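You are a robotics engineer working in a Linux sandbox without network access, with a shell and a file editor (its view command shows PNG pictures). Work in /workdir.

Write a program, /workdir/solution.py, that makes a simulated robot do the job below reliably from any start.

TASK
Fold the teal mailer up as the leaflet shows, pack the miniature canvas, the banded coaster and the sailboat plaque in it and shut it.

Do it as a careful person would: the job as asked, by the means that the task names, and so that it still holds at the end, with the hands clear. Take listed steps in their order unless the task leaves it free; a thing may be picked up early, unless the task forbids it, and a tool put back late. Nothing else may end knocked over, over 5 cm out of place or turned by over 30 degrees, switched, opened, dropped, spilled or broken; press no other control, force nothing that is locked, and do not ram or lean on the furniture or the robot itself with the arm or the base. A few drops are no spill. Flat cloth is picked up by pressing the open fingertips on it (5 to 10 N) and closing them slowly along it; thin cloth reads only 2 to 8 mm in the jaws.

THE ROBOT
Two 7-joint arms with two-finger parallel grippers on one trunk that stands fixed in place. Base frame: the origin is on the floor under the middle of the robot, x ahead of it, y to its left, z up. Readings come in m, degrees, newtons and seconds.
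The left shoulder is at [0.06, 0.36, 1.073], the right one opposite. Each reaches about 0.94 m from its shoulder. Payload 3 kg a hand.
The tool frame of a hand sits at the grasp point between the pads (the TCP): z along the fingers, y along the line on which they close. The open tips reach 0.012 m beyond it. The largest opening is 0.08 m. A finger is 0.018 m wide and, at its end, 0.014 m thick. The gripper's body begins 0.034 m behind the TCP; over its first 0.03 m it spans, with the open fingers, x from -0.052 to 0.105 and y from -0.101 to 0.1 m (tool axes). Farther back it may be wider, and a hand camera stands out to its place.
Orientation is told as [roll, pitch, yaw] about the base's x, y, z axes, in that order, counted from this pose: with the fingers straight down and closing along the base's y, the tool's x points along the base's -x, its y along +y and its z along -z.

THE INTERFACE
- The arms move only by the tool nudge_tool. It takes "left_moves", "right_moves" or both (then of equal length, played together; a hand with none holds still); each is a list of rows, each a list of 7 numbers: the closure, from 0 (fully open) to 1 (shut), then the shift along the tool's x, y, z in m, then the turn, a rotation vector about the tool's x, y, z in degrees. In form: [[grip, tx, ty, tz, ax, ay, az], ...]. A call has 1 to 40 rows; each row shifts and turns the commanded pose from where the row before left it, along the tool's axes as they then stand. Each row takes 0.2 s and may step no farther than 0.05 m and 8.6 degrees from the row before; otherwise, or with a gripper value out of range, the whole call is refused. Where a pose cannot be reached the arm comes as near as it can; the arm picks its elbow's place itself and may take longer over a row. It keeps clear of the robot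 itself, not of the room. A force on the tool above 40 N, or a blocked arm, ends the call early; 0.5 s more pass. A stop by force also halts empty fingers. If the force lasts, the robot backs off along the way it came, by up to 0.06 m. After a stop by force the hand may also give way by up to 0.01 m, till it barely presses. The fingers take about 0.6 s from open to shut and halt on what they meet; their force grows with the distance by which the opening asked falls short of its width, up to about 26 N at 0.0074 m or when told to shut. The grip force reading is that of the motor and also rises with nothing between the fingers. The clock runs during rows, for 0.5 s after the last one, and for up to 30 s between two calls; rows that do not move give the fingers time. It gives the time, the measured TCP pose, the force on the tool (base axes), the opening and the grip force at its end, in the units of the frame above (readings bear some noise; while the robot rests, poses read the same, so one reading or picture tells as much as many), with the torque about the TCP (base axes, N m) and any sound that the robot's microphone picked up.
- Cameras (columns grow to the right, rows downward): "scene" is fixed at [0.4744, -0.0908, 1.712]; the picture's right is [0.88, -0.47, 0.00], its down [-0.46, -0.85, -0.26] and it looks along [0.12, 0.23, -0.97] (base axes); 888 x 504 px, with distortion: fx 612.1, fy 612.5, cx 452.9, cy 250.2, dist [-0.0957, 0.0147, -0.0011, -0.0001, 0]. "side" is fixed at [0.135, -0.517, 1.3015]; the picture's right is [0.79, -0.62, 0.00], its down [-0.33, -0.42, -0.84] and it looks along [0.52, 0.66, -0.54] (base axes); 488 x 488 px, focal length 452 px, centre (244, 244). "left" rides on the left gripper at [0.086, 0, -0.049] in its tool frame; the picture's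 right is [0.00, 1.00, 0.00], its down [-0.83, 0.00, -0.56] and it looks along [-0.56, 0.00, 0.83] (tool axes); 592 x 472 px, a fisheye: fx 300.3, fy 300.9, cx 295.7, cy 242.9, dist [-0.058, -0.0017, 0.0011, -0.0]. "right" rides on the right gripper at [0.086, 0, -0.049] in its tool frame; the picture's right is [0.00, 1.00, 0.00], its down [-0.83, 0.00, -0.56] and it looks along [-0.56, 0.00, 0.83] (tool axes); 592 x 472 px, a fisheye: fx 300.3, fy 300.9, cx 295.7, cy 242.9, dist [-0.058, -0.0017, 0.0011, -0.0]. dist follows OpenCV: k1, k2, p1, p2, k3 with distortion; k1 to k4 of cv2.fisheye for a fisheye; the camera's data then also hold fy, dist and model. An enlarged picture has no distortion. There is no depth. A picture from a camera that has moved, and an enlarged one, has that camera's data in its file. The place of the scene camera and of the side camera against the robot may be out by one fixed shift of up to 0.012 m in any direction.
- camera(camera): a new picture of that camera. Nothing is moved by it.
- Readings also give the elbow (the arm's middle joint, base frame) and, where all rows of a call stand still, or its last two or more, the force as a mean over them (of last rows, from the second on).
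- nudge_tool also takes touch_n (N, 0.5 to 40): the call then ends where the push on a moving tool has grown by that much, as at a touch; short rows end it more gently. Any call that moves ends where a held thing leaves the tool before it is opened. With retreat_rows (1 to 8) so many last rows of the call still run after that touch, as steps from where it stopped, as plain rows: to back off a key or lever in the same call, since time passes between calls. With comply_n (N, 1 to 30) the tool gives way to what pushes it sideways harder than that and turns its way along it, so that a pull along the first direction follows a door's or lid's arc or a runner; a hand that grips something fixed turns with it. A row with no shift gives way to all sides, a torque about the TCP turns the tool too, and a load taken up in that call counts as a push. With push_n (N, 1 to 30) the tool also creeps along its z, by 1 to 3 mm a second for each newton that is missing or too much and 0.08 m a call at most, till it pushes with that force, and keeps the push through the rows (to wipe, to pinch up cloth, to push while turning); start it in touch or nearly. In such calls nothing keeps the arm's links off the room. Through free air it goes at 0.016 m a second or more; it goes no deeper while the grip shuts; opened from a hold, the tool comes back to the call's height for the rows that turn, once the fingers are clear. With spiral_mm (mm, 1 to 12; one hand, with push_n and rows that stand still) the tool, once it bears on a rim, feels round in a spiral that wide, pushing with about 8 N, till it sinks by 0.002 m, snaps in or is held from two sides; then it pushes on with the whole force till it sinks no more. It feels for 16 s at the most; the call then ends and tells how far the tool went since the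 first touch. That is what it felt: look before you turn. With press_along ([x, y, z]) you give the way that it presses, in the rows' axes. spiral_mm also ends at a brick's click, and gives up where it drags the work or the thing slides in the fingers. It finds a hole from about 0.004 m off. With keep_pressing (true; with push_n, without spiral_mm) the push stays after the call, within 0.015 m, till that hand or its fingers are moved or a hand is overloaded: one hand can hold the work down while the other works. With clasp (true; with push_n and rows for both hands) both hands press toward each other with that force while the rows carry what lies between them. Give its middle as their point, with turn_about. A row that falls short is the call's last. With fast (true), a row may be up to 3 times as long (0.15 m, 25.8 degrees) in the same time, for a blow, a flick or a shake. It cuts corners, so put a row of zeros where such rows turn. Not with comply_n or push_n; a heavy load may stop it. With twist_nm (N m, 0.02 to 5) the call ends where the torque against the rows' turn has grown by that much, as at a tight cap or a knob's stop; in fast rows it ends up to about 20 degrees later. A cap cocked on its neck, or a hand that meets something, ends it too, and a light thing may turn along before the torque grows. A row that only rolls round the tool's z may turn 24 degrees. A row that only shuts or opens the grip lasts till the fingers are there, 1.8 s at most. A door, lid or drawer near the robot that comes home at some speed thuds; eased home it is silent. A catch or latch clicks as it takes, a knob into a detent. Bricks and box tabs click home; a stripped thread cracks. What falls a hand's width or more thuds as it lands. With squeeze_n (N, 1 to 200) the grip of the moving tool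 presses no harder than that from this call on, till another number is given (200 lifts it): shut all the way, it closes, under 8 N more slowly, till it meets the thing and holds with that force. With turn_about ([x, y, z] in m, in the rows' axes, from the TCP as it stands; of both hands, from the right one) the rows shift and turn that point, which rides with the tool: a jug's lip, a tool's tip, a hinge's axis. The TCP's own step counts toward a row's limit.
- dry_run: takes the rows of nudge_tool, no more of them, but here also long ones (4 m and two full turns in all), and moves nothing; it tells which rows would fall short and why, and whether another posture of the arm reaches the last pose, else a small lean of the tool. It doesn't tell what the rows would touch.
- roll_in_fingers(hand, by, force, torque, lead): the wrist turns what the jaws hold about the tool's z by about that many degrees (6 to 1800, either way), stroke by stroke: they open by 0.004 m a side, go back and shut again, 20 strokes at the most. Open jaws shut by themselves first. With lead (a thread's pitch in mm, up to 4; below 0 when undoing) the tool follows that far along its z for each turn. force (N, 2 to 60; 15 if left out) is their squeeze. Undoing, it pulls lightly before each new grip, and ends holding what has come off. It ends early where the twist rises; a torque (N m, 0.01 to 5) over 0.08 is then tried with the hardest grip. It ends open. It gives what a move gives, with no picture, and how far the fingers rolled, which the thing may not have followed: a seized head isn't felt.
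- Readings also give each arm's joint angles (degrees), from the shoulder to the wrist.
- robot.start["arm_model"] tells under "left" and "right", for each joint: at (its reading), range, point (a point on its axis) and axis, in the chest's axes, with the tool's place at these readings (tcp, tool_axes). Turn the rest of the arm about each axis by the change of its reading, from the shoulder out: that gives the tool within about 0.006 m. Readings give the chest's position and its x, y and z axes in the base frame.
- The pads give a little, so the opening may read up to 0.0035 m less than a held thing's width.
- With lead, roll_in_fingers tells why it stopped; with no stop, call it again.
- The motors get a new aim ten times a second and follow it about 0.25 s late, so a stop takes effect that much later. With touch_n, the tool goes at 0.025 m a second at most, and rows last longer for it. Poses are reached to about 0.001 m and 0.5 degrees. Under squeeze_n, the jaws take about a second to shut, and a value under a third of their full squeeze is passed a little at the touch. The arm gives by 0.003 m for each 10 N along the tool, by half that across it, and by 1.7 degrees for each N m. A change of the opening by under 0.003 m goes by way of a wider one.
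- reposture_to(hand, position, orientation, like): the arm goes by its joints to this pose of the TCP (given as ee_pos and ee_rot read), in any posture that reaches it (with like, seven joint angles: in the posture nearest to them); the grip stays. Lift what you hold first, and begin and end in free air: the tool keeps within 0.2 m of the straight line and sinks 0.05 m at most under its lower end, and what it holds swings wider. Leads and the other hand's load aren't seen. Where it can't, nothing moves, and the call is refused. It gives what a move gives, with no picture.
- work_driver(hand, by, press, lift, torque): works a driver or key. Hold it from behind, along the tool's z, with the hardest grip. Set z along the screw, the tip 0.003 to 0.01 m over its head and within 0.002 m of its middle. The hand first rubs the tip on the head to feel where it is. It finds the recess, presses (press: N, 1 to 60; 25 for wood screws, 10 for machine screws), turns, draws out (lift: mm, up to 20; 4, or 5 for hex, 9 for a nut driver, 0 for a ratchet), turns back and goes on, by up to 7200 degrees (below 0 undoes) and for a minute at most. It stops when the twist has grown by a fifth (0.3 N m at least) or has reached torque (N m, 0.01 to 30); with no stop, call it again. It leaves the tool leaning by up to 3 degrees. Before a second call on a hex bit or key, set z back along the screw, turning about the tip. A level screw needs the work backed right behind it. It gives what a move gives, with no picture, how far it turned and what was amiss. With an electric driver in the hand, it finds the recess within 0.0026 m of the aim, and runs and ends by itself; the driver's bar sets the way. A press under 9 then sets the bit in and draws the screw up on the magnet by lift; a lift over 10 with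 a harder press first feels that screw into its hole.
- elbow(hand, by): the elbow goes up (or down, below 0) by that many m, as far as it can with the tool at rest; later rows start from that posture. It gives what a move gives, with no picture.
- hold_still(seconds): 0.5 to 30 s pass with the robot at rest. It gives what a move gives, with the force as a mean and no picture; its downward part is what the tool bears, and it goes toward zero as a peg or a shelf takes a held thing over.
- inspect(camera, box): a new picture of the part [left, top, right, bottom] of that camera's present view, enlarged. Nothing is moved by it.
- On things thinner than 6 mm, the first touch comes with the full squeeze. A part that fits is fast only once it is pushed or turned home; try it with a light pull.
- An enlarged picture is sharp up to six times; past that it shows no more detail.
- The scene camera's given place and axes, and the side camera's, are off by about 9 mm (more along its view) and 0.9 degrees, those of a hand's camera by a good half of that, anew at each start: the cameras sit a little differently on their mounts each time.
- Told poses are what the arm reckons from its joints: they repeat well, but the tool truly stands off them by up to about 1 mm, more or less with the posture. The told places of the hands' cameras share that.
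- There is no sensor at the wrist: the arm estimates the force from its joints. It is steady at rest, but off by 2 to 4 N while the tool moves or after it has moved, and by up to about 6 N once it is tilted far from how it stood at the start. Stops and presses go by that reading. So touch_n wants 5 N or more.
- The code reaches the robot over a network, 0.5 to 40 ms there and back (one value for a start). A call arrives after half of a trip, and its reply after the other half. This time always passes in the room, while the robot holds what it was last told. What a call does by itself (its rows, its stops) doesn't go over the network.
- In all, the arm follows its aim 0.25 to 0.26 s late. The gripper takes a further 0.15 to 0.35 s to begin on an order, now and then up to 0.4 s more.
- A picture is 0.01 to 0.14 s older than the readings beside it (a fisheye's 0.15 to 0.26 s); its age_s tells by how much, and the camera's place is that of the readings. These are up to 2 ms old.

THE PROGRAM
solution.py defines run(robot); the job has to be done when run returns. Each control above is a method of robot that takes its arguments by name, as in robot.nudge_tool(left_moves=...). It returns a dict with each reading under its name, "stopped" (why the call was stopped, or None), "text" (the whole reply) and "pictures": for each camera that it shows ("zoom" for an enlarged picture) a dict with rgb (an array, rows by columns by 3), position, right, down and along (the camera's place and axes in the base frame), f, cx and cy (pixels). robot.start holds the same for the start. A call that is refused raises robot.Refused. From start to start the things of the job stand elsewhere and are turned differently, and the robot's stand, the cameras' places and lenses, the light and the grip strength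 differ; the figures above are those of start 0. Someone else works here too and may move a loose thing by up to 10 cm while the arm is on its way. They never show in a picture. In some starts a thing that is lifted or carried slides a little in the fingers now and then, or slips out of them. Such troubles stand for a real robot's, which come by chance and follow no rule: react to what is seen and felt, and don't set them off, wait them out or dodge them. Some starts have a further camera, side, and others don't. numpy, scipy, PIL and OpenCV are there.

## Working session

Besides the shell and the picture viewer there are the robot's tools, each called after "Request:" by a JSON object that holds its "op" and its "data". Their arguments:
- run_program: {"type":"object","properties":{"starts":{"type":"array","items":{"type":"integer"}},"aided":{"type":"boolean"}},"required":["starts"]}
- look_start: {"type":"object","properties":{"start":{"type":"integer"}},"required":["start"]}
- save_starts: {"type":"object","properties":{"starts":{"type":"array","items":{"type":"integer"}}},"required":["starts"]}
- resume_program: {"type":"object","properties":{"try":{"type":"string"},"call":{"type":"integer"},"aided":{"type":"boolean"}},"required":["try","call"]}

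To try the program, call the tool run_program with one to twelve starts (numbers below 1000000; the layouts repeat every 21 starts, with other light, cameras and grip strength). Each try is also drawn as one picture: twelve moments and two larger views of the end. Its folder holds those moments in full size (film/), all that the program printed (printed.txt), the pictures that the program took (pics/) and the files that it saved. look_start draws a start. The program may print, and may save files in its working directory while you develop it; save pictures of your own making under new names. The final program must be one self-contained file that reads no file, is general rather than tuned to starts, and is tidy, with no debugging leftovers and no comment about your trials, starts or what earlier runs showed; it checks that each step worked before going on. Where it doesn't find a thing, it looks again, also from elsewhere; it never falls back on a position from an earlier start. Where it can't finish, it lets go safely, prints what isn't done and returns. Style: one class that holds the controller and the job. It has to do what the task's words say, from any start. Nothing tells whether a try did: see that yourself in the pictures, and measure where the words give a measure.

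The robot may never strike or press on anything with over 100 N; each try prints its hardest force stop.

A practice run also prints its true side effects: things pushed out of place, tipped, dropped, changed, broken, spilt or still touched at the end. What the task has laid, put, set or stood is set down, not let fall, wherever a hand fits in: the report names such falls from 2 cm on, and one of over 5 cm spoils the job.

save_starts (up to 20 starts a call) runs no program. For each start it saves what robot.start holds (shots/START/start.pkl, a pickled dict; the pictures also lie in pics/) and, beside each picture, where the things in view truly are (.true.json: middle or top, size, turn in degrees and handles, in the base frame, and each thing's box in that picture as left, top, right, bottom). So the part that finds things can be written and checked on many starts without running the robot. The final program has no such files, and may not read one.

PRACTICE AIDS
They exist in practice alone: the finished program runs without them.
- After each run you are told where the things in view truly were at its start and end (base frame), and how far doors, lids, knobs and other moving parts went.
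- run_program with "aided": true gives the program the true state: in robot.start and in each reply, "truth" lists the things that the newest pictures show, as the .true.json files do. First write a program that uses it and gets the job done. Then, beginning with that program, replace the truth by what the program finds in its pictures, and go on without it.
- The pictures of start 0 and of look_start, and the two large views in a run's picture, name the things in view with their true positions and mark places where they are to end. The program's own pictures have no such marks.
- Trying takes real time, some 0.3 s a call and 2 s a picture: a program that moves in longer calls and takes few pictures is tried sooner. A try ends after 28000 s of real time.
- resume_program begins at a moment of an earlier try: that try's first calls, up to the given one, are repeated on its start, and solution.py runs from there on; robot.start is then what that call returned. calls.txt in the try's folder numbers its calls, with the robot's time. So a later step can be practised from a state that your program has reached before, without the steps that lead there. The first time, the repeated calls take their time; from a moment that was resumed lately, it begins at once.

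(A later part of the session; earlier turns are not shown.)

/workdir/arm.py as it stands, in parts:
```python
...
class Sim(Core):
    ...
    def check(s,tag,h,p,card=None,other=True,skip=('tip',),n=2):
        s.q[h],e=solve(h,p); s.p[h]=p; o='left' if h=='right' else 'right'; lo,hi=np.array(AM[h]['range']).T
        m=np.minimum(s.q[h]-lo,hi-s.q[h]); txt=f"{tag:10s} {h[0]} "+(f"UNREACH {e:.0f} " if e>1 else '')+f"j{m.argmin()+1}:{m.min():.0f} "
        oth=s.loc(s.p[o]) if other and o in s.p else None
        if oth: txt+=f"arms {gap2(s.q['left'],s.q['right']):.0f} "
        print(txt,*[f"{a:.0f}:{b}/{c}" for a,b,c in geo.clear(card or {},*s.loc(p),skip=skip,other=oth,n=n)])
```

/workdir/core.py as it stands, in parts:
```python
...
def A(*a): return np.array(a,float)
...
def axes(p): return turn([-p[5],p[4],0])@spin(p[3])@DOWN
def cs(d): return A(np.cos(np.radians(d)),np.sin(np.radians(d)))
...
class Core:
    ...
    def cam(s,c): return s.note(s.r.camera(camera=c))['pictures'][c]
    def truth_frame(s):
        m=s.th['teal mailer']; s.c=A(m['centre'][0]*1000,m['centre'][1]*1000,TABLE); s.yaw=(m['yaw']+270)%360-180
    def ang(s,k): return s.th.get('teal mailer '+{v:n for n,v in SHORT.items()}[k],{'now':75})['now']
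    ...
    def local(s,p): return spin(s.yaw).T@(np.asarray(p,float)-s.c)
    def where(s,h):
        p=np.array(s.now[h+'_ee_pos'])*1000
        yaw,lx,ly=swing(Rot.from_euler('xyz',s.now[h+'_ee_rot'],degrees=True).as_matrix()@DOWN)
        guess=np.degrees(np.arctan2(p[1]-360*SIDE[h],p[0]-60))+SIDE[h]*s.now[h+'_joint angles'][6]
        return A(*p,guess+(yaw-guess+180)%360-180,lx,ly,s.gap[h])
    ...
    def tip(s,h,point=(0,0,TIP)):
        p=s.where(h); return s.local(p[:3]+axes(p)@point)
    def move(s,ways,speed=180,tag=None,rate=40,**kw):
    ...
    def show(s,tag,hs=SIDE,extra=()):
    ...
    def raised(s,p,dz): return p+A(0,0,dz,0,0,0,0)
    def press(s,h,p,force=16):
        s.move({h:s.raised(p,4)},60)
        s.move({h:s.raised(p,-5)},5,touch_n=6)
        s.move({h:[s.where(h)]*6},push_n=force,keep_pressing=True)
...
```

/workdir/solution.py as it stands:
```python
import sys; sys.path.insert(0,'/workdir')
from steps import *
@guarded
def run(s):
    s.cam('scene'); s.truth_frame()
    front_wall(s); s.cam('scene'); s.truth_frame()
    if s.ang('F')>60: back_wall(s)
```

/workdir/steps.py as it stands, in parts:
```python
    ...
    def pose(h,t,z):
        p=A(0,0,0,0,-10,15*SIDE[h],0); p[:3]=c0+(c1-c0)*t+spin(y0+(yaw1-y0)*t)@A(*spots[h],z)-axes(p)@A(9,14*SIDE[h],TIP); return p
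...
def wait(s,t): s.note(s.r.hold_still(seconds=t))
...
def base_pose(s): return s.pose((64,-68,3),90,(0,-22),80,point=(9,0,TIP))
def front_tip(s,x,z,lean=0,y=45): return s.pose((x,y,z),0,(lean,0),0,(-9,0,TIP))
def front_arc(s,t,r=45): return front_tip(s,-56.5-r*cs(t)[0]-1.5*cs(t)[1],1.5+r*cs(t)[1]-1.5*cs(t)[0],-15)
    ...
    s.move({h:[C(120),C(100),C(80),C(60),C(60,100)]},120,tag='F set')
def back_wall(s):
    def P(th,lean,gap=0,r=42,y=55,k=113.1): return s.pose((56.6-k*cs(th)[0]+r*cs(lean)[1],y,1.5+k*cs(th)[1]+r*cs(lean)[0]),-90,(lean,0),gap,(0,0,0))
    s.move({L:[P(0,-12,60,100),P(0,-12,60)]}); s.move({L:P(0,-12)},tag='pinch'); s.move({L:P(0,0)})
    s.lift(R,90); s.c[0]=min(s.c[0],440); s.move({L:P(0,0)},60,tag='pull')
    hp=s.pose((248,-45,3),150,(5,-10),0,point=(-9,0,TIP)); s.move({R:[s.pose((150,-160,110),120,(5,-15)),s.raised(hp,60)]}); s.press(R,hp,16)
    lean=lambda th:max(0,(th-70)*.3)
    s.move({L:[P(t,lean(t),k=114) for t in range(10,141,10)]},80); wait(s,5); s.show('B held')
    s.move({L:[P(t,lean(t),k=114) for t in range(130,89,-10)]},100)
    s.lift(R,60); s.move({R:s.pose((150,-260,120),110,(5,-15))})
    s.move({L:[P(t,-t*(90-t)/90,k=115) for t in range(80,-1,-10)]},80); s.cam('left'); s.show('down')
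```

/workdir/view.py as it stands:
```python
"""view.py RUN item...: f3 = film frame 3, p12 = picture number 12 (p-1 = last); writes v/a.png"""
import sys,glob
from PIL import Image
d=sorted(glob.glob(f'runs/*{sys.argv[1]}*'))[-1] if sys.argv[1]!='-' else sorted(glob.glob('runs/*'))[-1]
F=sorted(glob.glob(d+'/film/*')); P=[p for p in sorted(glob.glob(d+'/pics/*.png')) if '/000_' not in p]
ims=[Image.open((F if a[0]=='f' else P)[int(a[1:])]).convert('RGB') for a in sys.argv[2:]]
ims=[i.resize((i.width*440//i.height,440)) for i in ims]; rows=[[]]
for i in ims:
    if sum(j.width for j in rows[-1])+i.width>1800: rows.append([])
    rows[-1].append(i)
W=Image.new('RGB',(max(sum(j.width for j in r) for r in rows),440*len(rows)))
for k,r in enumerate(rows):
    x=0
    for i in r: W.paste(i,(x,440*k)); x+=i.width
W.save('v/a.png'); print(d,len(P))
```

```bash
cd /workdir; for r in 007 008; do echo == $r; sed -n '4,22p' runs/${r}_*/solution.py | cut -c1-170; grep -v '^  ' runs/${r}_*/printed.txt | sed -E 's/err \[[^]]*\] [0-9.]+d//g; s/stopped in.*(touch|asked).*lie?//' | cut -c1-150 | head -14; done; grep -l "arc" runs/0[012]*/printed.txt
```

```text
== 007
    d=Dev(robot); d.frame()
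    RL=d.M@Rv([1,0,0],-20)@rot_of([0,0,-90]); RR=d.M@rot_of([0,0,90])
    d.go(left=(d.P(0,55,40),RL,1),right=(d.P(0,-236,40),RR,1),tag='over',quiet=1)
    d.go(left=(d.P(0,55,18.5),RL),right=(d.P(0,-236,18),RR),step=0.008,tag='hold',quiet=1)
    d.go(left=[d.cmd['left']]*8,push_n=18,keep_pressing=True,tag='press')
    d.cam('side')
    d.go(right=(d.P(0,-236,5),RR),touch_n=5,step=0.003,tag='table')
    d.show('both')
    z=d.loc(d.pose('right')[0])[2]+0.6
    d.go(right=(d.P(0,-236,z+1),RR),tag='up',quiet=1)
    d.go(right=(d.P(0,-230,z),RR),tag='up')
    d.go(right=(d.P(0,-210,z),RR),touch_n=5,step=0.002,tag='edge')
    y=d.loc(d.pose('right')[0])[1]
    d.go(right=(d.P(0,y+1.5,z),RR),tag='push')
    d.show('both')
    r=-y-9-93.3-1.5
    for a in (5,10,20,30):
        d.go(right=(d.P(0,-93.3-9-r*np.cos(np.radians(a)),z+r*np.sin(np.radians(a))),RR),step=0.005,tag=f'arc{a}')
        if a in(10,30): d.zoom('side',d.P(0,-150,20),0.15)
[5.1] press | L [0.1, 54.1, 18.1]  F [-2.0, -2.4, 1.5] op 5.3 stops so far: 1, the hardest at 40 N stopped in row 2 (left hand): the force on the tool
[6.6] table | R [0.1, -236.1, 12.2]  F [1.3, 1.3, 2.2] op 0.0 stops so far: 1, the hardest at 40 N ne, as far along as the tool got
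[6.6] both | L [0.1, 54.1, 18.0]  F [-1.6, -0.8, 0.1] op 0.0 | R [0.1, -236.1, 12.2]  F [1.3, 1.3, 2.2] op 0.0
[7.3] up | R [-0.0, -236.3, 13.7]  F [1.2, 1.6, 0.8] op 0.0 stops so far: 1, the hardest at 40 N
[8.1] up | R [-0.2, -229.4, 12.8]  F [-0.4, -1.8, 1.0] op 0.0 stops so far: 1, the hardest at 40 N
[10.6] edge | R [-0.7, -209.7, 12.6]  F [0.8, -3.1, 1.8] op 0.0 stops so far: 1, the hardest at 40 N
[11.3] push | R [-0.1, -208.3, 13.0]  F [0.4, -0.6, 1.0] op 0.0 stops so far: 1, the hardest at 40 N
[11.3] both | L [0.1, 54.1, 18.0]  F [0.7, -0.8, 0.7] op 0.0 | R [-0.1, -208.3, 13.0]  F [0.4, -0.6, 1.0] op 0.0
[12.3] arc5 | R [0.2, -208.0, 22.2]  F [0.4, -0.4, -0.6] op 0.0 stops so far: 1, the hardest at 40 N
[13.2] arc10 | R [-0.5, -206.8, 31.0]  F [0.2, 0.7, -0.8] op 0.0 stops so far: 1, the hardest at 40 N
[14.6] arc20 | R [-0.1, -201.6, 49.7]  F [1.4, 1.1, -1.1] op 0.0 stops so far: 1, the hardest at 40 N
[15.9] arc30 | R [0.0, -193.9, 66.1]  F [-0.1, -0.9, -0.4] op 0.0 stops so far: 1, the hardest at 40 N
[16.8] release | R [0.0, -249.5, 66.1]  F [2.7, 2.8, 0.6] op 0.0 stops so far: 1, the hardest at 40 N
[20.4] wait | L [0.0, 54.1, 18.0]  F [0.9, -0.8, 0.5] op 0.0 | R [0.0, -249.5, 65.8]  F [2.2, 1.5, 1.1] op 0.0
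== 008
    d=Dev(robot); d.frame()
    RL=d.M@Rv([1,0,0],-20)@rot_of([0,0,-90]); RR=d.M@rot_of([0,0,90])
    d.go(left=(d.P(0,55,40),RL,1),right=(d.P(0,-236,40),RR,1),tag='over',quiet=1)
    d.go(left=(d.P(0,55,12),RL),right=(d.P(0,-236,18),RR),step=0.008,tag='hold',quiet=1)
    d.show('both')
    d.go(right=(d.P(0,-236,16),RR),quiet=1)
    d.show('after right only')
    d.go(left=[d.cmd['left']]*6,push_n=16,keep_pressing=True,tag='press')
    d.cam('side')
    d.go(right=(d.P(0,-236,5),RR),touch_n=5,step=0.002,tag='table')
    d.show('both')
    z=d.loc(d.pose('right')[0])[2]+0.6
    d.go(right=(d.P(0,-236,z+1),RR),tag='up',quiet=1)
    d.go(right=(d.P(0,-230,z),RR),tag='up',quiet=1)
    d.go(right=(d.P(0,-215,z),RR),touch_n=5,step=0.002,tag='edge')
    y=d.loc(d.pose('right')[0])[1]
    d.go(right=(d.P(0,y+1.5,z),RR),tag='push',quiet=1)
    d.show('both')
    r=-y-9-93.3-1.5
[4.6] hold | L [0.8, 54.9, 17.9]  F [0.1, -0.2, 0.1] op 2.8 | R [-0.0, -235.3, 23.0]  F [1.1, 0.8, 0.8] op 0.0 stopped in row 4 (left hand): the force
[4.6] both | L [0.8, 54.9, 17.9]  F [0.1, -0.2, 0.1] op 2.8 | R [-0.0, -235.3, 23.0]  F [1.1, 0.8, 0.8] op 0.0 | M [0.0, 0.0, 2.0] yaw -89.0 tilt 0
[5.3] after right only | L [0.6, 54.8, 18.1]  F [-1.2, -0.5, 1.5] op 0.0 | R [-0.3, -236.7, 15.6]  F [0.2, 0.2, 3.3] op 0.0 | M [2.0, -0.0, 2.0] yaw -
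[7.1] press | L [1.0, 54.4, 17.5]  F [-7.0, 4.5, 16.1] op 0.0 | M [2.0, -0.0, 1.0] yaw -89.0 tilt 0
[8.5] table | R [-0.4, -236.8, 12.5]  F [0.2, 0.1, 2.7] op 0.0 stopped in row 4 (right hand): the force on the tool changed by as much as was asked; t
[8.5] both | L [0.8, 54.2, 17.6]  F [-6.8, 4.4, 15.7] op 0.0 | R [-0.4, -236.8, 12.5]  F [0.2, 0.1, 2.7] op 0.0 | M [2.0, -0.0, 1.0] yaw -89.0 tilt 0
[11.8] edge | R [-0.2, -222.9, 12.7]  F [-1.0, -1.3, 2.5] op 0.0 stopped in row 6 (right hand): the force on the tool changed by as much as was asked;
[12.5] both | L [1.0, 54.1, 17.6]  F [-6.1, 4.0, 17.6] op 0.0 | R [0.7, -222.8, 12.6]  F [2.2, -5.2, 2.1] op 0.0 | M [3.0, -0.0, 1.0] yaw -89.0 tilt 0
[13.6] arc5 | R [0.7, -222.4, 22.9]  F [0.9, -2.7, -0.7] op 0.0 Ro=3 Rt=2 Ri=2 | M [3.0, -0.0, 1.0] yaw -89.0 tilt 0
[14.7] arc10 | R [0.7, -220.8, 33.8]  F [1.2, -3.2, -1.6] op 0.0 Ro=5 Rt=5 Ri=4 | M [3.0, -0.0, 1.0] yaw -89.0 tilt 0
[16.3] arc20 | R [0.9, -214.3, 53.9]  F [0.8, -4.0, -0.8] op 0.0 Ro=11 Rt=9 Ri=8 | M [3.0, -0.0, 1.0] yaw -89.0 tilt 0
[17.8] arc30 | R [0.8, -204.8, 72.7]  F [1.5, -0.8, -0.7] op 0.0 | M [3.0, -0.0, 1.0] yaw -89.0 tilt 0
[18.8] release | R [0.5, -249.6, 73.3]  F [0.4, 0.5, 0.3] op 0.0 | M [3.0, -0.0, 1.0] yaw -89.0 tilt 0
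[22.3] wait | L [1.1, 54.0, 17.6]  F [-2.7, 2.9, 16.4] op 0.0 | R [0.5, -249.4, 73.2]  F [1.5, 0.4, 2.7] op 0.0 | M [3.0, -0.0, 1.0] yaw -89.0 tilt 0
runs/006_start8/printed.txt
runs/007_start8/printed.txt
runs/008_start8/printed.txt
runs/009_start8/printed.txt
runs/010_start8/printed.txt
runs/011_start8/printed.txt
```

```bash
cd /workdir; for r in 009 010 011; do echo == $r; grep -n "rot_of\|edge\|push" runs/${r}_*/solution.py | cut -c1-170 | head -7; grep -v '^  ' runs/${r}_*/printed.txt | sed -E 's/err \[[^]]*\] [0-9.]+d//g; s/stopped in.*(touch|asked).*lie?//; s/stops so far.*N//; s/\| M.*//' | cut -c1-130 | grep -i "arc\|edge\|push" | head -9; done; python view.py 041 p1; ls runs/041*/pics
```

```text
== 009
5:    RL=d.M@Rv([1,0,0],-30)@rot_of([0,0,90]); RR=d.M@rot_of([0,0,90])
6:    RL=d.M@Rv([1,0,0],-15)@rot_of([0,0,-90])
12:    d.go(right=(d.P(0,-215,12.8),RR),touch_n=5,step=0.002,tag='edge')
[11.2] edge | R [0.0, -222.6, 13.8]  F [0.2, -1.7, 1.0] op 0.0 stopped in row 5 (right hand): the force on the tool changed by as 
[13.5] arc8 | R [0.3, -215.6, 48.6]  F [0.8, -3.5, -0.1] op 0.0 Ro=7 Rt=11 Ri=10 
[15.8] arc16 | R [0.6, -195.9, 78.9]  F [0.1, -0.8, 0.0] op 0.0 Ro=1 
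[18.2] arc24 | R [0.2, -169.0, 99.6]  F [1.1, -1.1, -0.3] op 0.0 Ro=1 
[20.5] arc32 | R [0.1, -138.0, 110.0]  F [-0.0, -2.3, 0.4] op 0.0 Ro=1 
[22.8] arc40 | R [-0.1, -107.0, 108.5]  F [0.3, -0.5, 1.2] op 0.0 Ro=1 
== 010
5:    RR=d.M@Rv([1,0,0],20)@rot_of([0,0,90])
6:    RL=lambda t: d.M@Rv([1,0,0],-t)@rot_of([0,0,90])
13:    d.go(left=(d.P(0,215,12.0),RL(0)),touch_n=5,step=0.002,tag='edge')
[12.0] edge | L [-0.8, 225.9, 12.8]  F [0.6, 0.6, 0.3] op 0.0  
[14.2] arc8 | L [1.2, 224.3, 38.9]  F [2.4, 4.6, 0.0] op 0.0 Lo=5 Lt=11 Li=11 
[16.3] arc16 | L [1.2, 206.8, 67.6]  F [-1.4, 1.6, 0.0] op 0.0 Lo=13 Lt=23 Li=15 
[18.4] arc24 | L [0.3, 183.0, 86.8]  F [-0.0, -0.3, -0.8] op 0.0 Lt=6 Li=-2 
[20.7] arc32 | L [0.1, 155.0, 97.9]  F [0.2, -0.2, 0.3] op 0.0 Lt=6 Li=-2 
[22.8] arc40 | L [0.6, 126.5, 98.6]  F [-1.1, 0.3, 0.0] op 0.0 Lt=6 Li=-2 
[25.0] arc46 | L [0.6, 107.4, 92.0]  F [-0.5, -1.4, -0.8] op 0.0 Lt=6 Li=-2 
== 011
5:    RR=d.M@Rv([1,0,0],20)@rot_of([0,0,90])
6:    RL=lambda t: d.M@Rv([1,0,0],-t)@rot_of([0,0,90])
13:    d.go(left=(d.P(0,215,12.0),RL(0)),touch_n=5,step=0.002,tag='edge')
20:        d.go(left=at(d,(0,yy,zz),RL(t),C),step=0.005,tag=f'push{yy}')
[12.0] edge | L [-0.9, 225.3, 13.1]  F [0.8, 0.3, 0.5] op 0.0  
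[14.2] arc | L [1.3, 225.4, 33.7]  F [2.1, 3.3, -0.6] op 0.0 Lo=4 Lt=10 Li=10 
[15.3] push200 | L [2.4, 221.6, 33.8]  F [-1.4, 16.4, 7.5] op 0.0 Lt=13 Li=17 
[16.2] push185 | L [2.7, 216.4, 33.5]  F [-0.3, -1.5, -0.4] op 0.0 stopped in row 2 (right hand): the force on the tool passed its
[18.2] push170 | L [-0.5, 183.4, 35.2]  F [0.7, -1.2, -0.7] op 0.0 Lt=-1 Li=1 
[19.7] push150 | L [-0.8, 163.5, 41.1]  F [-0.8, -1.8, 0.7] op 0.0 Lt=-1 Li=1 
[21.3] push130 | L [-0.8, 143.8, 42.9]  F [0.5, -1.3, 2.1] op 0.0 Lt=-1 Li=1 
[22.8] push110 | L [-0.1, 123.8, 47.4]  F [-1.0, -0.1, -0.1] op 0.0 Lt=-1 Li=1 
[24.1] push94 | L [-0.1, 107.4, 51.9]  F [0.0, 0.0, 0.3] op 0.0 Lt=-1 Li=1 
runs/041_start11 3
000_left.json
000_left.png
000_right.json
000_right.png
000_scene.json
000_scene.png
000_side.json
000_side.png
001_scene.json
001_scene.png
013_left.json
013_left.png
017_side.json
017_side.png
```

```bash
cd /workdir; cat runs/041_start11/calls.txt | head -8; cat > solution.py <<'E'
import sys; sys.path.insert(0,'/workdir')
from steps import *
@guarded
def run(s):
    h=L
    for name,yaw,lean,gap,pt,z,over,speed in (('side',0,0,0,(-9,0,TIP),0.2,2.5,80),('side-lean',0,3,0,(-9,0,TIP),0.2,2.5,80),('pad',-90,-4,80,(0,-40,TIP),0.8,2.5,80),('back',-90,0,0,(0,14,TIP),0.2,2.5,80)):
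        s.cam('scene'); s.truth_frame()
        B=lambda x,z:s.pose((x,45,z),yaw,(lean,0),gap,pt)
        s.move({h:[B(-122,30),B(-122,8)]}); s.move({h:B(-122,z)},30); s.move({h:B(-114.5+over,z)},15,tag=name)
        arc=lambda t:B(-56.5-(58-over)*cs(t)[0],z+58*cs(t)[1])
        for t in (4,12,24):
            s.move({h:[arc(t)]},speed); s.cam('left'); print('  ',t,s.ang('F'),s.tip(h),np.round(s.now['left_wrist_force']))
        s.move({h:B(-130,30)})
E
```

```text
1 0.0 s camera
2 3.1 s nudge_tool
3 4.5 s nudge_tool
4 6.6 s nudge_tool
5 8.3 s nudge_tool
6 9.5 s nudge_tool
7 11.6 s nudge_tool
8 13.1 s nudge_tool
```

Request:
{"op": "resume_program", "data": {"try": "041_start11", "call": 5, "aided": true}}

```text
start 11: the program ran to its end; ended at 41 s after 44 calls; force stops 1, the hardest at 48 N; side effects: mailer is still touched; mailer back is still touched; mailer lid is still touched; picture: runs/042_start11/film.png
truly, at the start (base frame, m): teal mailer middle [0.391, 0.138, 0.741], turned -91.0 degrees; miniature canvas middle [0.67, -0.128, 0.748], turned -156.0 degrees; teal mailer inside top [0.395, 0.138, 0.743], turned -91.0 degrees; banded coaster middle [0.64, -0.042, 0.748], turned 84.0 degrees; sailboat plaque middle [0.455, -0.146, 0.749], turned 91.0 degrees; teal mailer left back ear middle [0.478, 0.251, 0.741], turned to 0.0 degrees (shut 90.0, open 0.0); teal mailer left lid wing middle [0.564, 0.238, 0.741], turned to 0.0 degrees (shut 90.0, open 0.0); teal mailer left wall top middle [0.394, 0.293, 0.741], turned to 0.0 degrees (shut 90.0, open 0.0); teal mailer left outer wall middle [0.394, 0.261, 0.741], turned to -0.0 degrees (shut 90.0, open 0.0); teal mailer left inner wall middle [0.395, 0.325, 0.741],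 turned to 0.0 degrees (shut 90.0, open 0.0); teal mailer back wall middle [0.476, 0.136, 0.741], turned to -0.0 degrees (shut 90.0, open 0.0); teal mailer lid middle [0.56, 0.134, 0.741], turned to -0.0 degrees (shut 90.0, open 0.0); holed disc middle [0.535, 0.459, 0.75], turned -90.0 degrees; teal mailer tuck flap middle [0.64, 0.132, 0.741], turned to -0.0 degrees (shut 90.0, open 0.0); top knob middle [0.37, 0.464, 0.76], turned -90.0 degrees; teal mailer left front ear middle [0.309, 0.255, 0.741], turned to -0.0 degrees (shut 90.0, open 0.0)
truly, at the end (base frame, m): teal mailer middle [0.401, 0.143, 0.741], turned -94.0 degrees; miniature canvas middle [0.67, -0.128, 0.748], turned -156.0 degrees; teal mailer inside top [0.405, 0.143, 0.743], turned -94.0 degrees; banded coaster middle [0.64, -0.042, 0.748], turned 84.0 degrees; sailboat plaque middle [0.455, -0.146, 0.749], turned 91.0 degrees; teal mailer right back ear middle [0.477, 0.023, 0.742], turned to 1.1 degrees (shut 90.0, open 0.0); teal mailer back wall middle [0.486, 0.137, 0.741], turned to -0.0 degrees (shut 90.0, open 0.0); teal mailer front wall middle [0.316, 0.149, 0.746], turned to 8.8 degrees (shut 90.0, open 0.0); teal mailer right outer wall middle [0.393, 0.021, 0.742], turned to 0.7 degrees (shut 90.0, open 0.0); teal mailer left front ear middle [0.325, 0.263, 0.746], turned to -0.0 degrees (shut 90.0, open 0.0); teal mailer right wall top middle [0.39, -0.011, 0.742], turned to -0.0 degrees (shut 90.0, open 0.0); teal mailer right lid wing middle [0.564, 0.028, 0.742], turned to 1.0 degrees (shut 90.0, open 0.0); teal mailer lid middle [0.57, 0.131, 0.742], turned to 0.1 degrees (shut 90.0, open 0.0); teal mailer right inner wall middle [0.388, -0.043, 0.743], turned to -0.0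 degrees (shut 90.0, open 0.0); teal mailer right front ear middle [0.309, 0.034, 0.746], turned to 0.0 degrees (shut 90.0, open 0.0); teal mailer left outer wall middle [0.409, 0.265, 0.742], turned to 0.0 degrees (shut 90.0, open 0.0)
truly, parts that move: teal mailer left back ear turns from 90 (shut) to 0 (open) degrees: 0 at the start, 0 to 0 on the way, 0 at the end; teal mailer left lid wing turns from 90 (shut) to 0 (open) degrees: 0 at the start, 0 to 0 on the way, 0 at the end; teal mailer left wall top turns from 90 (shut) to 0 (open) degrees: 0 at the start, 0 to 0 on the way, -0 at the end; teal mailer left outer wall turns from 90 (shut) to 0 (open) degrees: -0 at the start, -0 to 0.1 on the way, 0 at the end; teal mailer left inner wall turns from 90 (shut) to 0 (open) degrees: 0 at the start, 0 to 0 on the way, 0 at the end; teal mailer back wall turns from 90 (shut) to 0 (open) degrees: -0 at the start, -0 to 1.9 on the way, -0 at the end; teal mailer lid turns from 90 (shut) to 0 (open) degrees: -0 at the start, -0 to 0.1 on the way, 0.1 at the end; teal mailer tuck flap turns from 90 (shut) to 0 (open) degrees: -0 at the start, -0 to -0 on the way, -0 at the end
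[12] side |L [-123 46 0] F[-5 1 0] op0.0 | M[0, 1, 2] 0/0
   4 2.4 [-121.7   45.8    3.1] [-8.  3. -2.]
   12 9.9 [-120.2   45.    11.7] [-8.  2. -2.]
   24 0.0 [-112.7   43.7   25.5] [-0. -0. -2.]
[18] side-lean |L [-123 44 0] F[-7 0 0] op0.0 err[-2.4 -0.8 -0.4 0. -0.1 0. ] | M[0, 0, 1] 0/0
   4 3.3 [-122.1   45.8    4.1] [-8.  1. -1.]
   12 10.5 [-120.5   45.7   11.9] [-9.  2. -1.]
   24 3.0 [-112.3   43.7   25.4] [-1. -1.  0.]
[29] pad |L [-74 46 3] F[-9 -3 2] op80.1 err[-2.1 0.8 -0.2 -0.1 0.2 0.1] | F=2 M[0, 0, 1] 0/0
   4 5.8 [-73.5  46.1   6.7] [-10.   2.  -1.]
   12 14.2 [-71.   45.8  15.4] [-11.   5.  -0.]
   24 27.2 [-66.4  44.8  27.5] [-9.  5. -1.]
[38] back |L [-133 45 0] F[-25 3 0] op0.0 err[-7.1 0.7 -0.7 0.3 1. -0.2] | F=7 M[0, 0, 1] 0/0
[39] None |L [-134 46 -1] F[-9 2 -3] op0.0 err[-7.9 1.3 -4.9 0.3 1.6 0.3] | M[0, 0, 1] 0/0 stopped in row 1 (left hand): the force on the tool passed its limit at 48 N (the readings are from after the stop); the commanded pose is now the mea
   4 7.4 [-134.1   45.8   -0.7] [-8.  3. -3.]
   12 13.6 [-123.7   44.7   12.3] [-4.  1. -1.]
   24 17.2 [-120.9   44.8   23.7] [-2.  0. -1.]
```

```bash
cd /workdir
python - <<'E'
s=open('steps.py').read()
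a=s.index('def front_tip'); b=s.index('def back_wall')
s=s[:a]+'''def front_tip(s,x,z,lean=-4,side=0): return s.pose((x,45,z),-90,(lean,side),80,(0,-40,TIP))
def front_arc(s,t,r=46): return front_tip(s,-56.5-r*cs(t)[0]-1.5*cs(t)[1],1.5+r*cs(t)[1]-1.5*cs(t)[0],-12,8)
def front_wall(s,h=L):
    B=lambda *a:front_tip(s,*a); C=lambda *a:front_arc(s,*a)
    s.move({h:B(-92,40),R:s.raised(base_pose(s),50)}); s.press(R,base_pose(s),22)
    s.move({h:B(-92,8)},60); s.move({h:B(-92,-1)},5,touch_n=6); z=s.local(s.where(h)[:3]+axes(s.where(h))@A(0,-40,TIP))[2]-3; print('z',z)
    s.move({h:[B(-92,z+9),B(-120,z+9),B(-120,z+0.3)]},60)
    p=s.where(h); arc=lambda t:p+B(-58*cs(t)[0],58*cs(t)[1])-B(-58,0)
    s.move({h:[p]*10+[arc(t) for t in (2,5,10,15,20,26,32,38,44,50)]},40,push_n=9,press_along=[0,1,0],tag='arc')
    s.move({h:[C(60,52),C(72,48)]+[C(t) for t in range(85,141,15)]+[C(146)]},60); wait(s,5); s.cam(h); s.show('F held',[h])
    s.move({h:[C(120),C(100),C(80),C(60)]},120); s.cam(h); s.show('F set',[h])
'''+s[b:]
s=s.replace("s.move({L:[P(0,-12,60,100),P(0,-12,60)]});","s.move({L:P(0,-12,60)});")
open('steps.py','w').write(s)
E
cat > t.py <<'E'
from arm import *
from steps import *
for c in ((500,160),(400,140)):
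  s=Sim(c,0); s.check('hold',R,base_pose(s),dict(F=146))
  s.check('low',L,front_tip(s,-122,1),{})
  for t in (72,110,146): s.check(str(t),L,front_arc(s,t),dict(F=t))
E
python t.py
cat > solution.py <<'E'
import sys; sys.path.insert(0,'/workdir')
from steps import *
@guarded
def run(s):
    s.cam('scene'); s.truth_frame()
    front_wall(s); s.cam('scene'); s.truth_frame()
    if s.ang('F')>60: back_wall(s)
E
```

```text
hold       r j6:50  5:root+/F 7:cam/Ri
low        l j4:18 arms 70  18:neck-/table 22:neck-/F
72         l j4:18 arms 82  7:neck-/F 18:root-/F
110        l j4:22 arms 73  15:neck-/F 23:root-/F
146        l j4:27 arms 65  19:neck-/F 30:root-/F
hold       r j6:38  5:root+/F 7:cam/Ri
low        l j4:6 arms 65  18:neck-/table 22:neck-/F
72         l j4:7 arms 55  7:neck-/F 18:root-/F
110        l j4:8 arms 71  15:neck-/F 23:root-/F
146        l j4:12 arms 70  19:neck-/F 30:root-/F
```

Request:
{"op": "run_program", "data": {"starts": [11,29], "aided": true}}

```text
start 11: the program ran to its end; ended at 28 s after 15 calls; force stops 0; side effects: mailer is still touched; mailer back is still touched; mailer lid is still touched; picture: runs/043_start11/film.png
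truly, at the start (base frame, m): teal mailer middle [0.391, 0.138, 0.741], turned -91.0 degrees; miniature canvas middle [0.67, -0.128, 0.748], turned -156.0 degrees; teal mailer inside top [0.395, 0.138, 0.743], turned -91.0 degrees; banded coaster middle [0.64, -0.042, 0.748], turned 84.0 degrees; sailboat plaque middle [0.455, -0.146, 0.749], turned 91.0 degrees; teal mailer left back ear middle [0.478, 0.251, 0.741], turned to 0.0 degrees (shut 90.0, open 0.0); teal mailer left lid wing middle [0.564, 0.238, 0.741], turned to 0.0 degrees (shut 90.0, open 0.0); teal mailer left wall top middle [0.394, 0.293, 0.741], turned to 0.0 degrees (shut 90.0, open 0.0); teal mailer left outer wall middle [0.394, 0.261, 0.741], turned to -0.0 degrees (shut 90.0, open 0.0); teal mailer left inner wall middle [0.395, 0.325, 0.741], turned to 0.0 degrees (shut 90.0, open 0.0); teal mailer back wall middle [0.476, 0.136, 0.741], turned to -0.0 degrees (shut 90.0, open 0.0); teal mailer lid middle [0.56, 0.134, 0.741], turned to -0.0 degrees (shut 90.0, open 0.0); holed disc middle [0.535, 0.459, 0.75], turned -90.0 degrees; teal mailer tuck flap middle [0.64, 0.132, 0.741], turned to -0.0 degrees (shut 90.0, open 0.0); top knob middle [0.37, 0.464, 0.76], turned -90.0 degrees; teal mailer left front ear middle [0.309, 0.255, 0.741], turned to -0.0 degrees (shut 90.0, open 0.0)
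truly, at the end (base frame, m): teal mailer middle [0.394, 0.142, 0.741], turned -92.0 degrees; miniature canvas middle [0.67, -0.128, 0.748], turned -156.0 degrees; teal mailer inside top [0.398, 0.142, 0.743], turned -92.0 degrees; banded coaster middle [0.64, -0.042, 0.748], turned 84.0 degrees; sailboat plaque middle [0.455, -0.146, 0.749], turned 91.0 degrees; teal mailer right back ear middle [0.474, 0.024, 0.742], turned to 0.1 degrees (shut 90.0, open 0.0); teal mailer back wall middle [0.48, 0.139, 0.741], turned to -0.0 degrees (shut 90.0, open 0.0); teal mailer front wall middle [0.309, 0.145, 0.742], turned to 1.3 degrees (shut 90.0, open 0.0); teal mailer right outer wall middle [0.39, 0.019, 0.741], turned to 0.0 degrees (shut 90.0, open 0.0); teal mailer left front ear middle [0.314, 0.26, 0.742], turned to -0.0 degrees (shut 90.0, open 0.0); teal mailer left outer wall middle [0.399, 0.264, 0.742], turned to 0.1 degrees (shut 90.0, open 0.0); teal mailer right wall top middle [0.389, -0.013, 0.742], turned to -0.0 degrees (shut 90.0, open 0.0); teal mailer right lid wing middle [0.561, 0.033, 0.742], turned to 0.1 degrees (shut 90.0, open 0.0); teal mailer lid middle [0.564, 0.136, 0.741], turned to 0.0 degrees (shut 90.0, open 0.0); teal mailer left wall top middle [0.4, 0.297, 0.742], turned to 0.0 degrees (shut 90.0, open 0.0); teal mailer right inner wall middle [0.388, -0.045, 0.742], turned to -0.0 degrees (shut 90.0, open 0.0)
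truly, parts that move: teal mailer left back ear turns from 90 (shut) to 0 (open) degrees: 0 at the start, 0 to 0 on the way, 0 at the end; teal mailer left lid wing turns from 90 (shut) to 0 (open) degrees: 0 at the start, 0 to 0 on the way, 0 at the end; teal mailer left wall top turns from 90 (shut) to 0 (open) degrees: 0 at the start, 0 to 0 on the way, 0 at the end; teal mailer left outer wall turns from 90 (shut) to 0 (open) degrees: -0 at the start, -0 to 0.1 on the way, 0.1 at the end; teal mailer left inner wall turns from 90 (shut) to 0 (open) degrees: 0 at the start, 0 to 0 on the way, 0 at the end; teal mailer back wall turns from 90 (shut) to 0 (open) degrees: -0 at the start, -0 to -0 on the way, -0 at the end; teal mailer lid turns from 90 (shut) to 0 (open) degrees: -0 at the start, -0 to -0 on the way, 0 at the end; teal mailer tuck flap turns from 90 (shut) to 0 (open) degrees: -0 at the start, -0 to -0 on the way, -0 at the end
z 0.8399699170887516
[18] arc |L [-43 46 49] F[-2 -1 -2] op80.1 err[16.3 0.4 0.8 0. 0.1 -0. ] | M[3, 4, 1] -1/0
[26] F held |L [20 45 38] F[-1 -1 0] op80.1 | M[3, 4, 1] -1/0
[28] F set |L [-41 46 48] F[-2 -2 0] op80.1 | M[3, 4, 1] -1/0

start 29: the program ran to its end; ended at 28 s after 15 calls; force stops 0; side effects: mailer is still touched; mailer back is still touched; mailer lid is still touched; picture: runs/043_start29/film.png
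truly, at the start (base frame, m): teal mailer middle [0.504, 0.18, 0.741], turned -89.0 degrees; miniature canvas middle [0.714, -0.089, 0.748], turned -118.0 degrees; teal mailer inside top [0.508, 0.181, 0.743], turned -89.0 degrees; banded coaster middle [0.514, -0.156, 0.748], turned 57.0 degrees; sailboat plaque middle [0.439, -0.141, 0.749], turned -77.0 degrees; teal mailer left back ear middle [0.586, 0.297, 0.741], turned to 0.0 degrees (shut 90.0, open 0.0); teal mailer left outer wall middle [0.502, 0.303, 0.741], turned to -0.0 degrees (shut 90.0, open 0.0); teal mailer left wall top middle [0.501, 0.335, 0.741], turned to 0.0 degrees (shut 90.0, open 0.0); teal mailer left inner wall middle [0.501, 0.367, 0.741], turned to 0.0 degrees (shut 90.0, open 0.0); teal mailer back wall middle [0.589, 0.182, 0.741], turned to -0.0 degrees (shut 90.0, open 0.0); teal mailer left front ear middle [0.418, 0.294, 0.741], turned to -0.0 degrees (shut 90.0, open 0.0); teal mailer left lid wing middle [0.672, 0.286, 0.741], turned to 0.0 degrees (shut 90.0, open 0.0); top knob middle [0.47, 0.464, 0.76], turned -90.0 degrees; teal mailer lid middle [0.673, 0.183, 0.741], turned to -0.0 degrees (shut 90.0, open 0.0); teal mailer front wall middle [0.418, 0.179, 0.741], turned to 0.0 degrees (shut 90.0, open 0.0); holed disc middle [0.635, 0.459, 0.75], turned -90.0 degrees
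truly, at the end (base frame, m): teal mailer middle [0.508, 0.186, 0.741], turned -90.0 degrees; miniature canvas middle [0.714, -0.089, 0.748], turned -118.0 degrees; teal mailer inside top [0.512, 0.186, 0.743], turned -90.0 degrees; banded coaster middle [0.514, -0.156, 0.748], turned 57.0 degrees; sailboat plaque middle [0.439, -0.141, 0.749], turned -77.0 degrees; teal mailer right back ear middle [0.592, 0.071, 0.742], turned to 0.1 degrees (shut 90.0, open 0.0); teal mailer back wall middle [0.593, 0.186, 0.741], turned to -0.0 degrees (shut 90.0, open 0.0); teal mailer front wall middle [0.422, 0.186, 0.742], turned to 1.2 degrees (shut 90.0, open 0.0); teal mailer right outer wall middle [0.508, 0.063, 0.741], turned to 0.0 degrees (shut 90.0, open 0.0); teal mailer left front ear middle [0.423, 0.301, 0.742], turned to 0.0 degrees (shut 90.0, open 0.0); teal mailer right wall top middle [0.508, 0.031, 0.742], turned to -0.0 degrees (shut 90.0, open 0.0); teal mailer left outer wall middle [0.507, 0.308, 0.742], turned to 0.1 degrees (shut 90.0, open 0.0); teal mailer right lid wing middle [0.678, 0.083, 0.742], turned to 0.1 degrees (shut 90.0, open 0.0); teal mailer lid middle [0.677, 0.186, 0.741], turned to 0.0 degrees (shut 90.0, open 0.0); teal mailer left wall top middle [0.507, 0.341, 0.742], turned to -0.0 degrees (shut 90.0, open 0.0); teal mailer right inner wall middle [0.508, -0.001, 0.742], turned to -0.0 degrees (shut 90.0, open 0.0)
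truly, parts that move: teal mailer left back ear turns from 90 (shut) to 0 (open) degrees: 0 at the start, 0 to 0 on the way, 0 at the end; teal mailer left outer wall turns from 90 (shut) to 0 (open) degrees: -0 at the start, -0 to 0.1 on the way, 0.1 at the end; teal mailer left wall top turns from 90 (shut) to 0 (open) degrees: 0 at the start, 0 to 0 on the way, -0 at the end; teal mailer left inner wall turns from 90 (shut) to 0 (open) degrees: 0 at the start, 0 to 0 on the way, 0 at the end; teal mailer back wall turns from 90 (shut) to 0 (open) degrees: -0 at the start, -0 to -0 on the way, -0 at the end; teal mailer left front ear turns from 90 (shut) to 0 (open) degrees: -0 at the start, -0 to -0 on the way, 0 at the end; teal mailer left lid wing turns from 90 (shut) to 0 (open) degrees: 0 at the start, 0 to 0 on the way, 0 at the end; teal mailer lid turns from 90 (shut) to 0 (open) degrees: -0 at the start, -0 to -0 on the way, 0 at the end
z 0.6081033158286573
[18] arc |L [-35 46 50] F[-1 1 0] op80.0 err[23.5 0.4 2. -0. 0.1 0. ] | M[4, 6, 1] -1/0
[26] F held |L [19 45 36] F[-1 1 1] op80.0 | M[4, 6, 1] -1/0
[28] F set |L [-41 46 50] F[-2 3 1] op80.0 | M[4, 6, 1] -1/0
```

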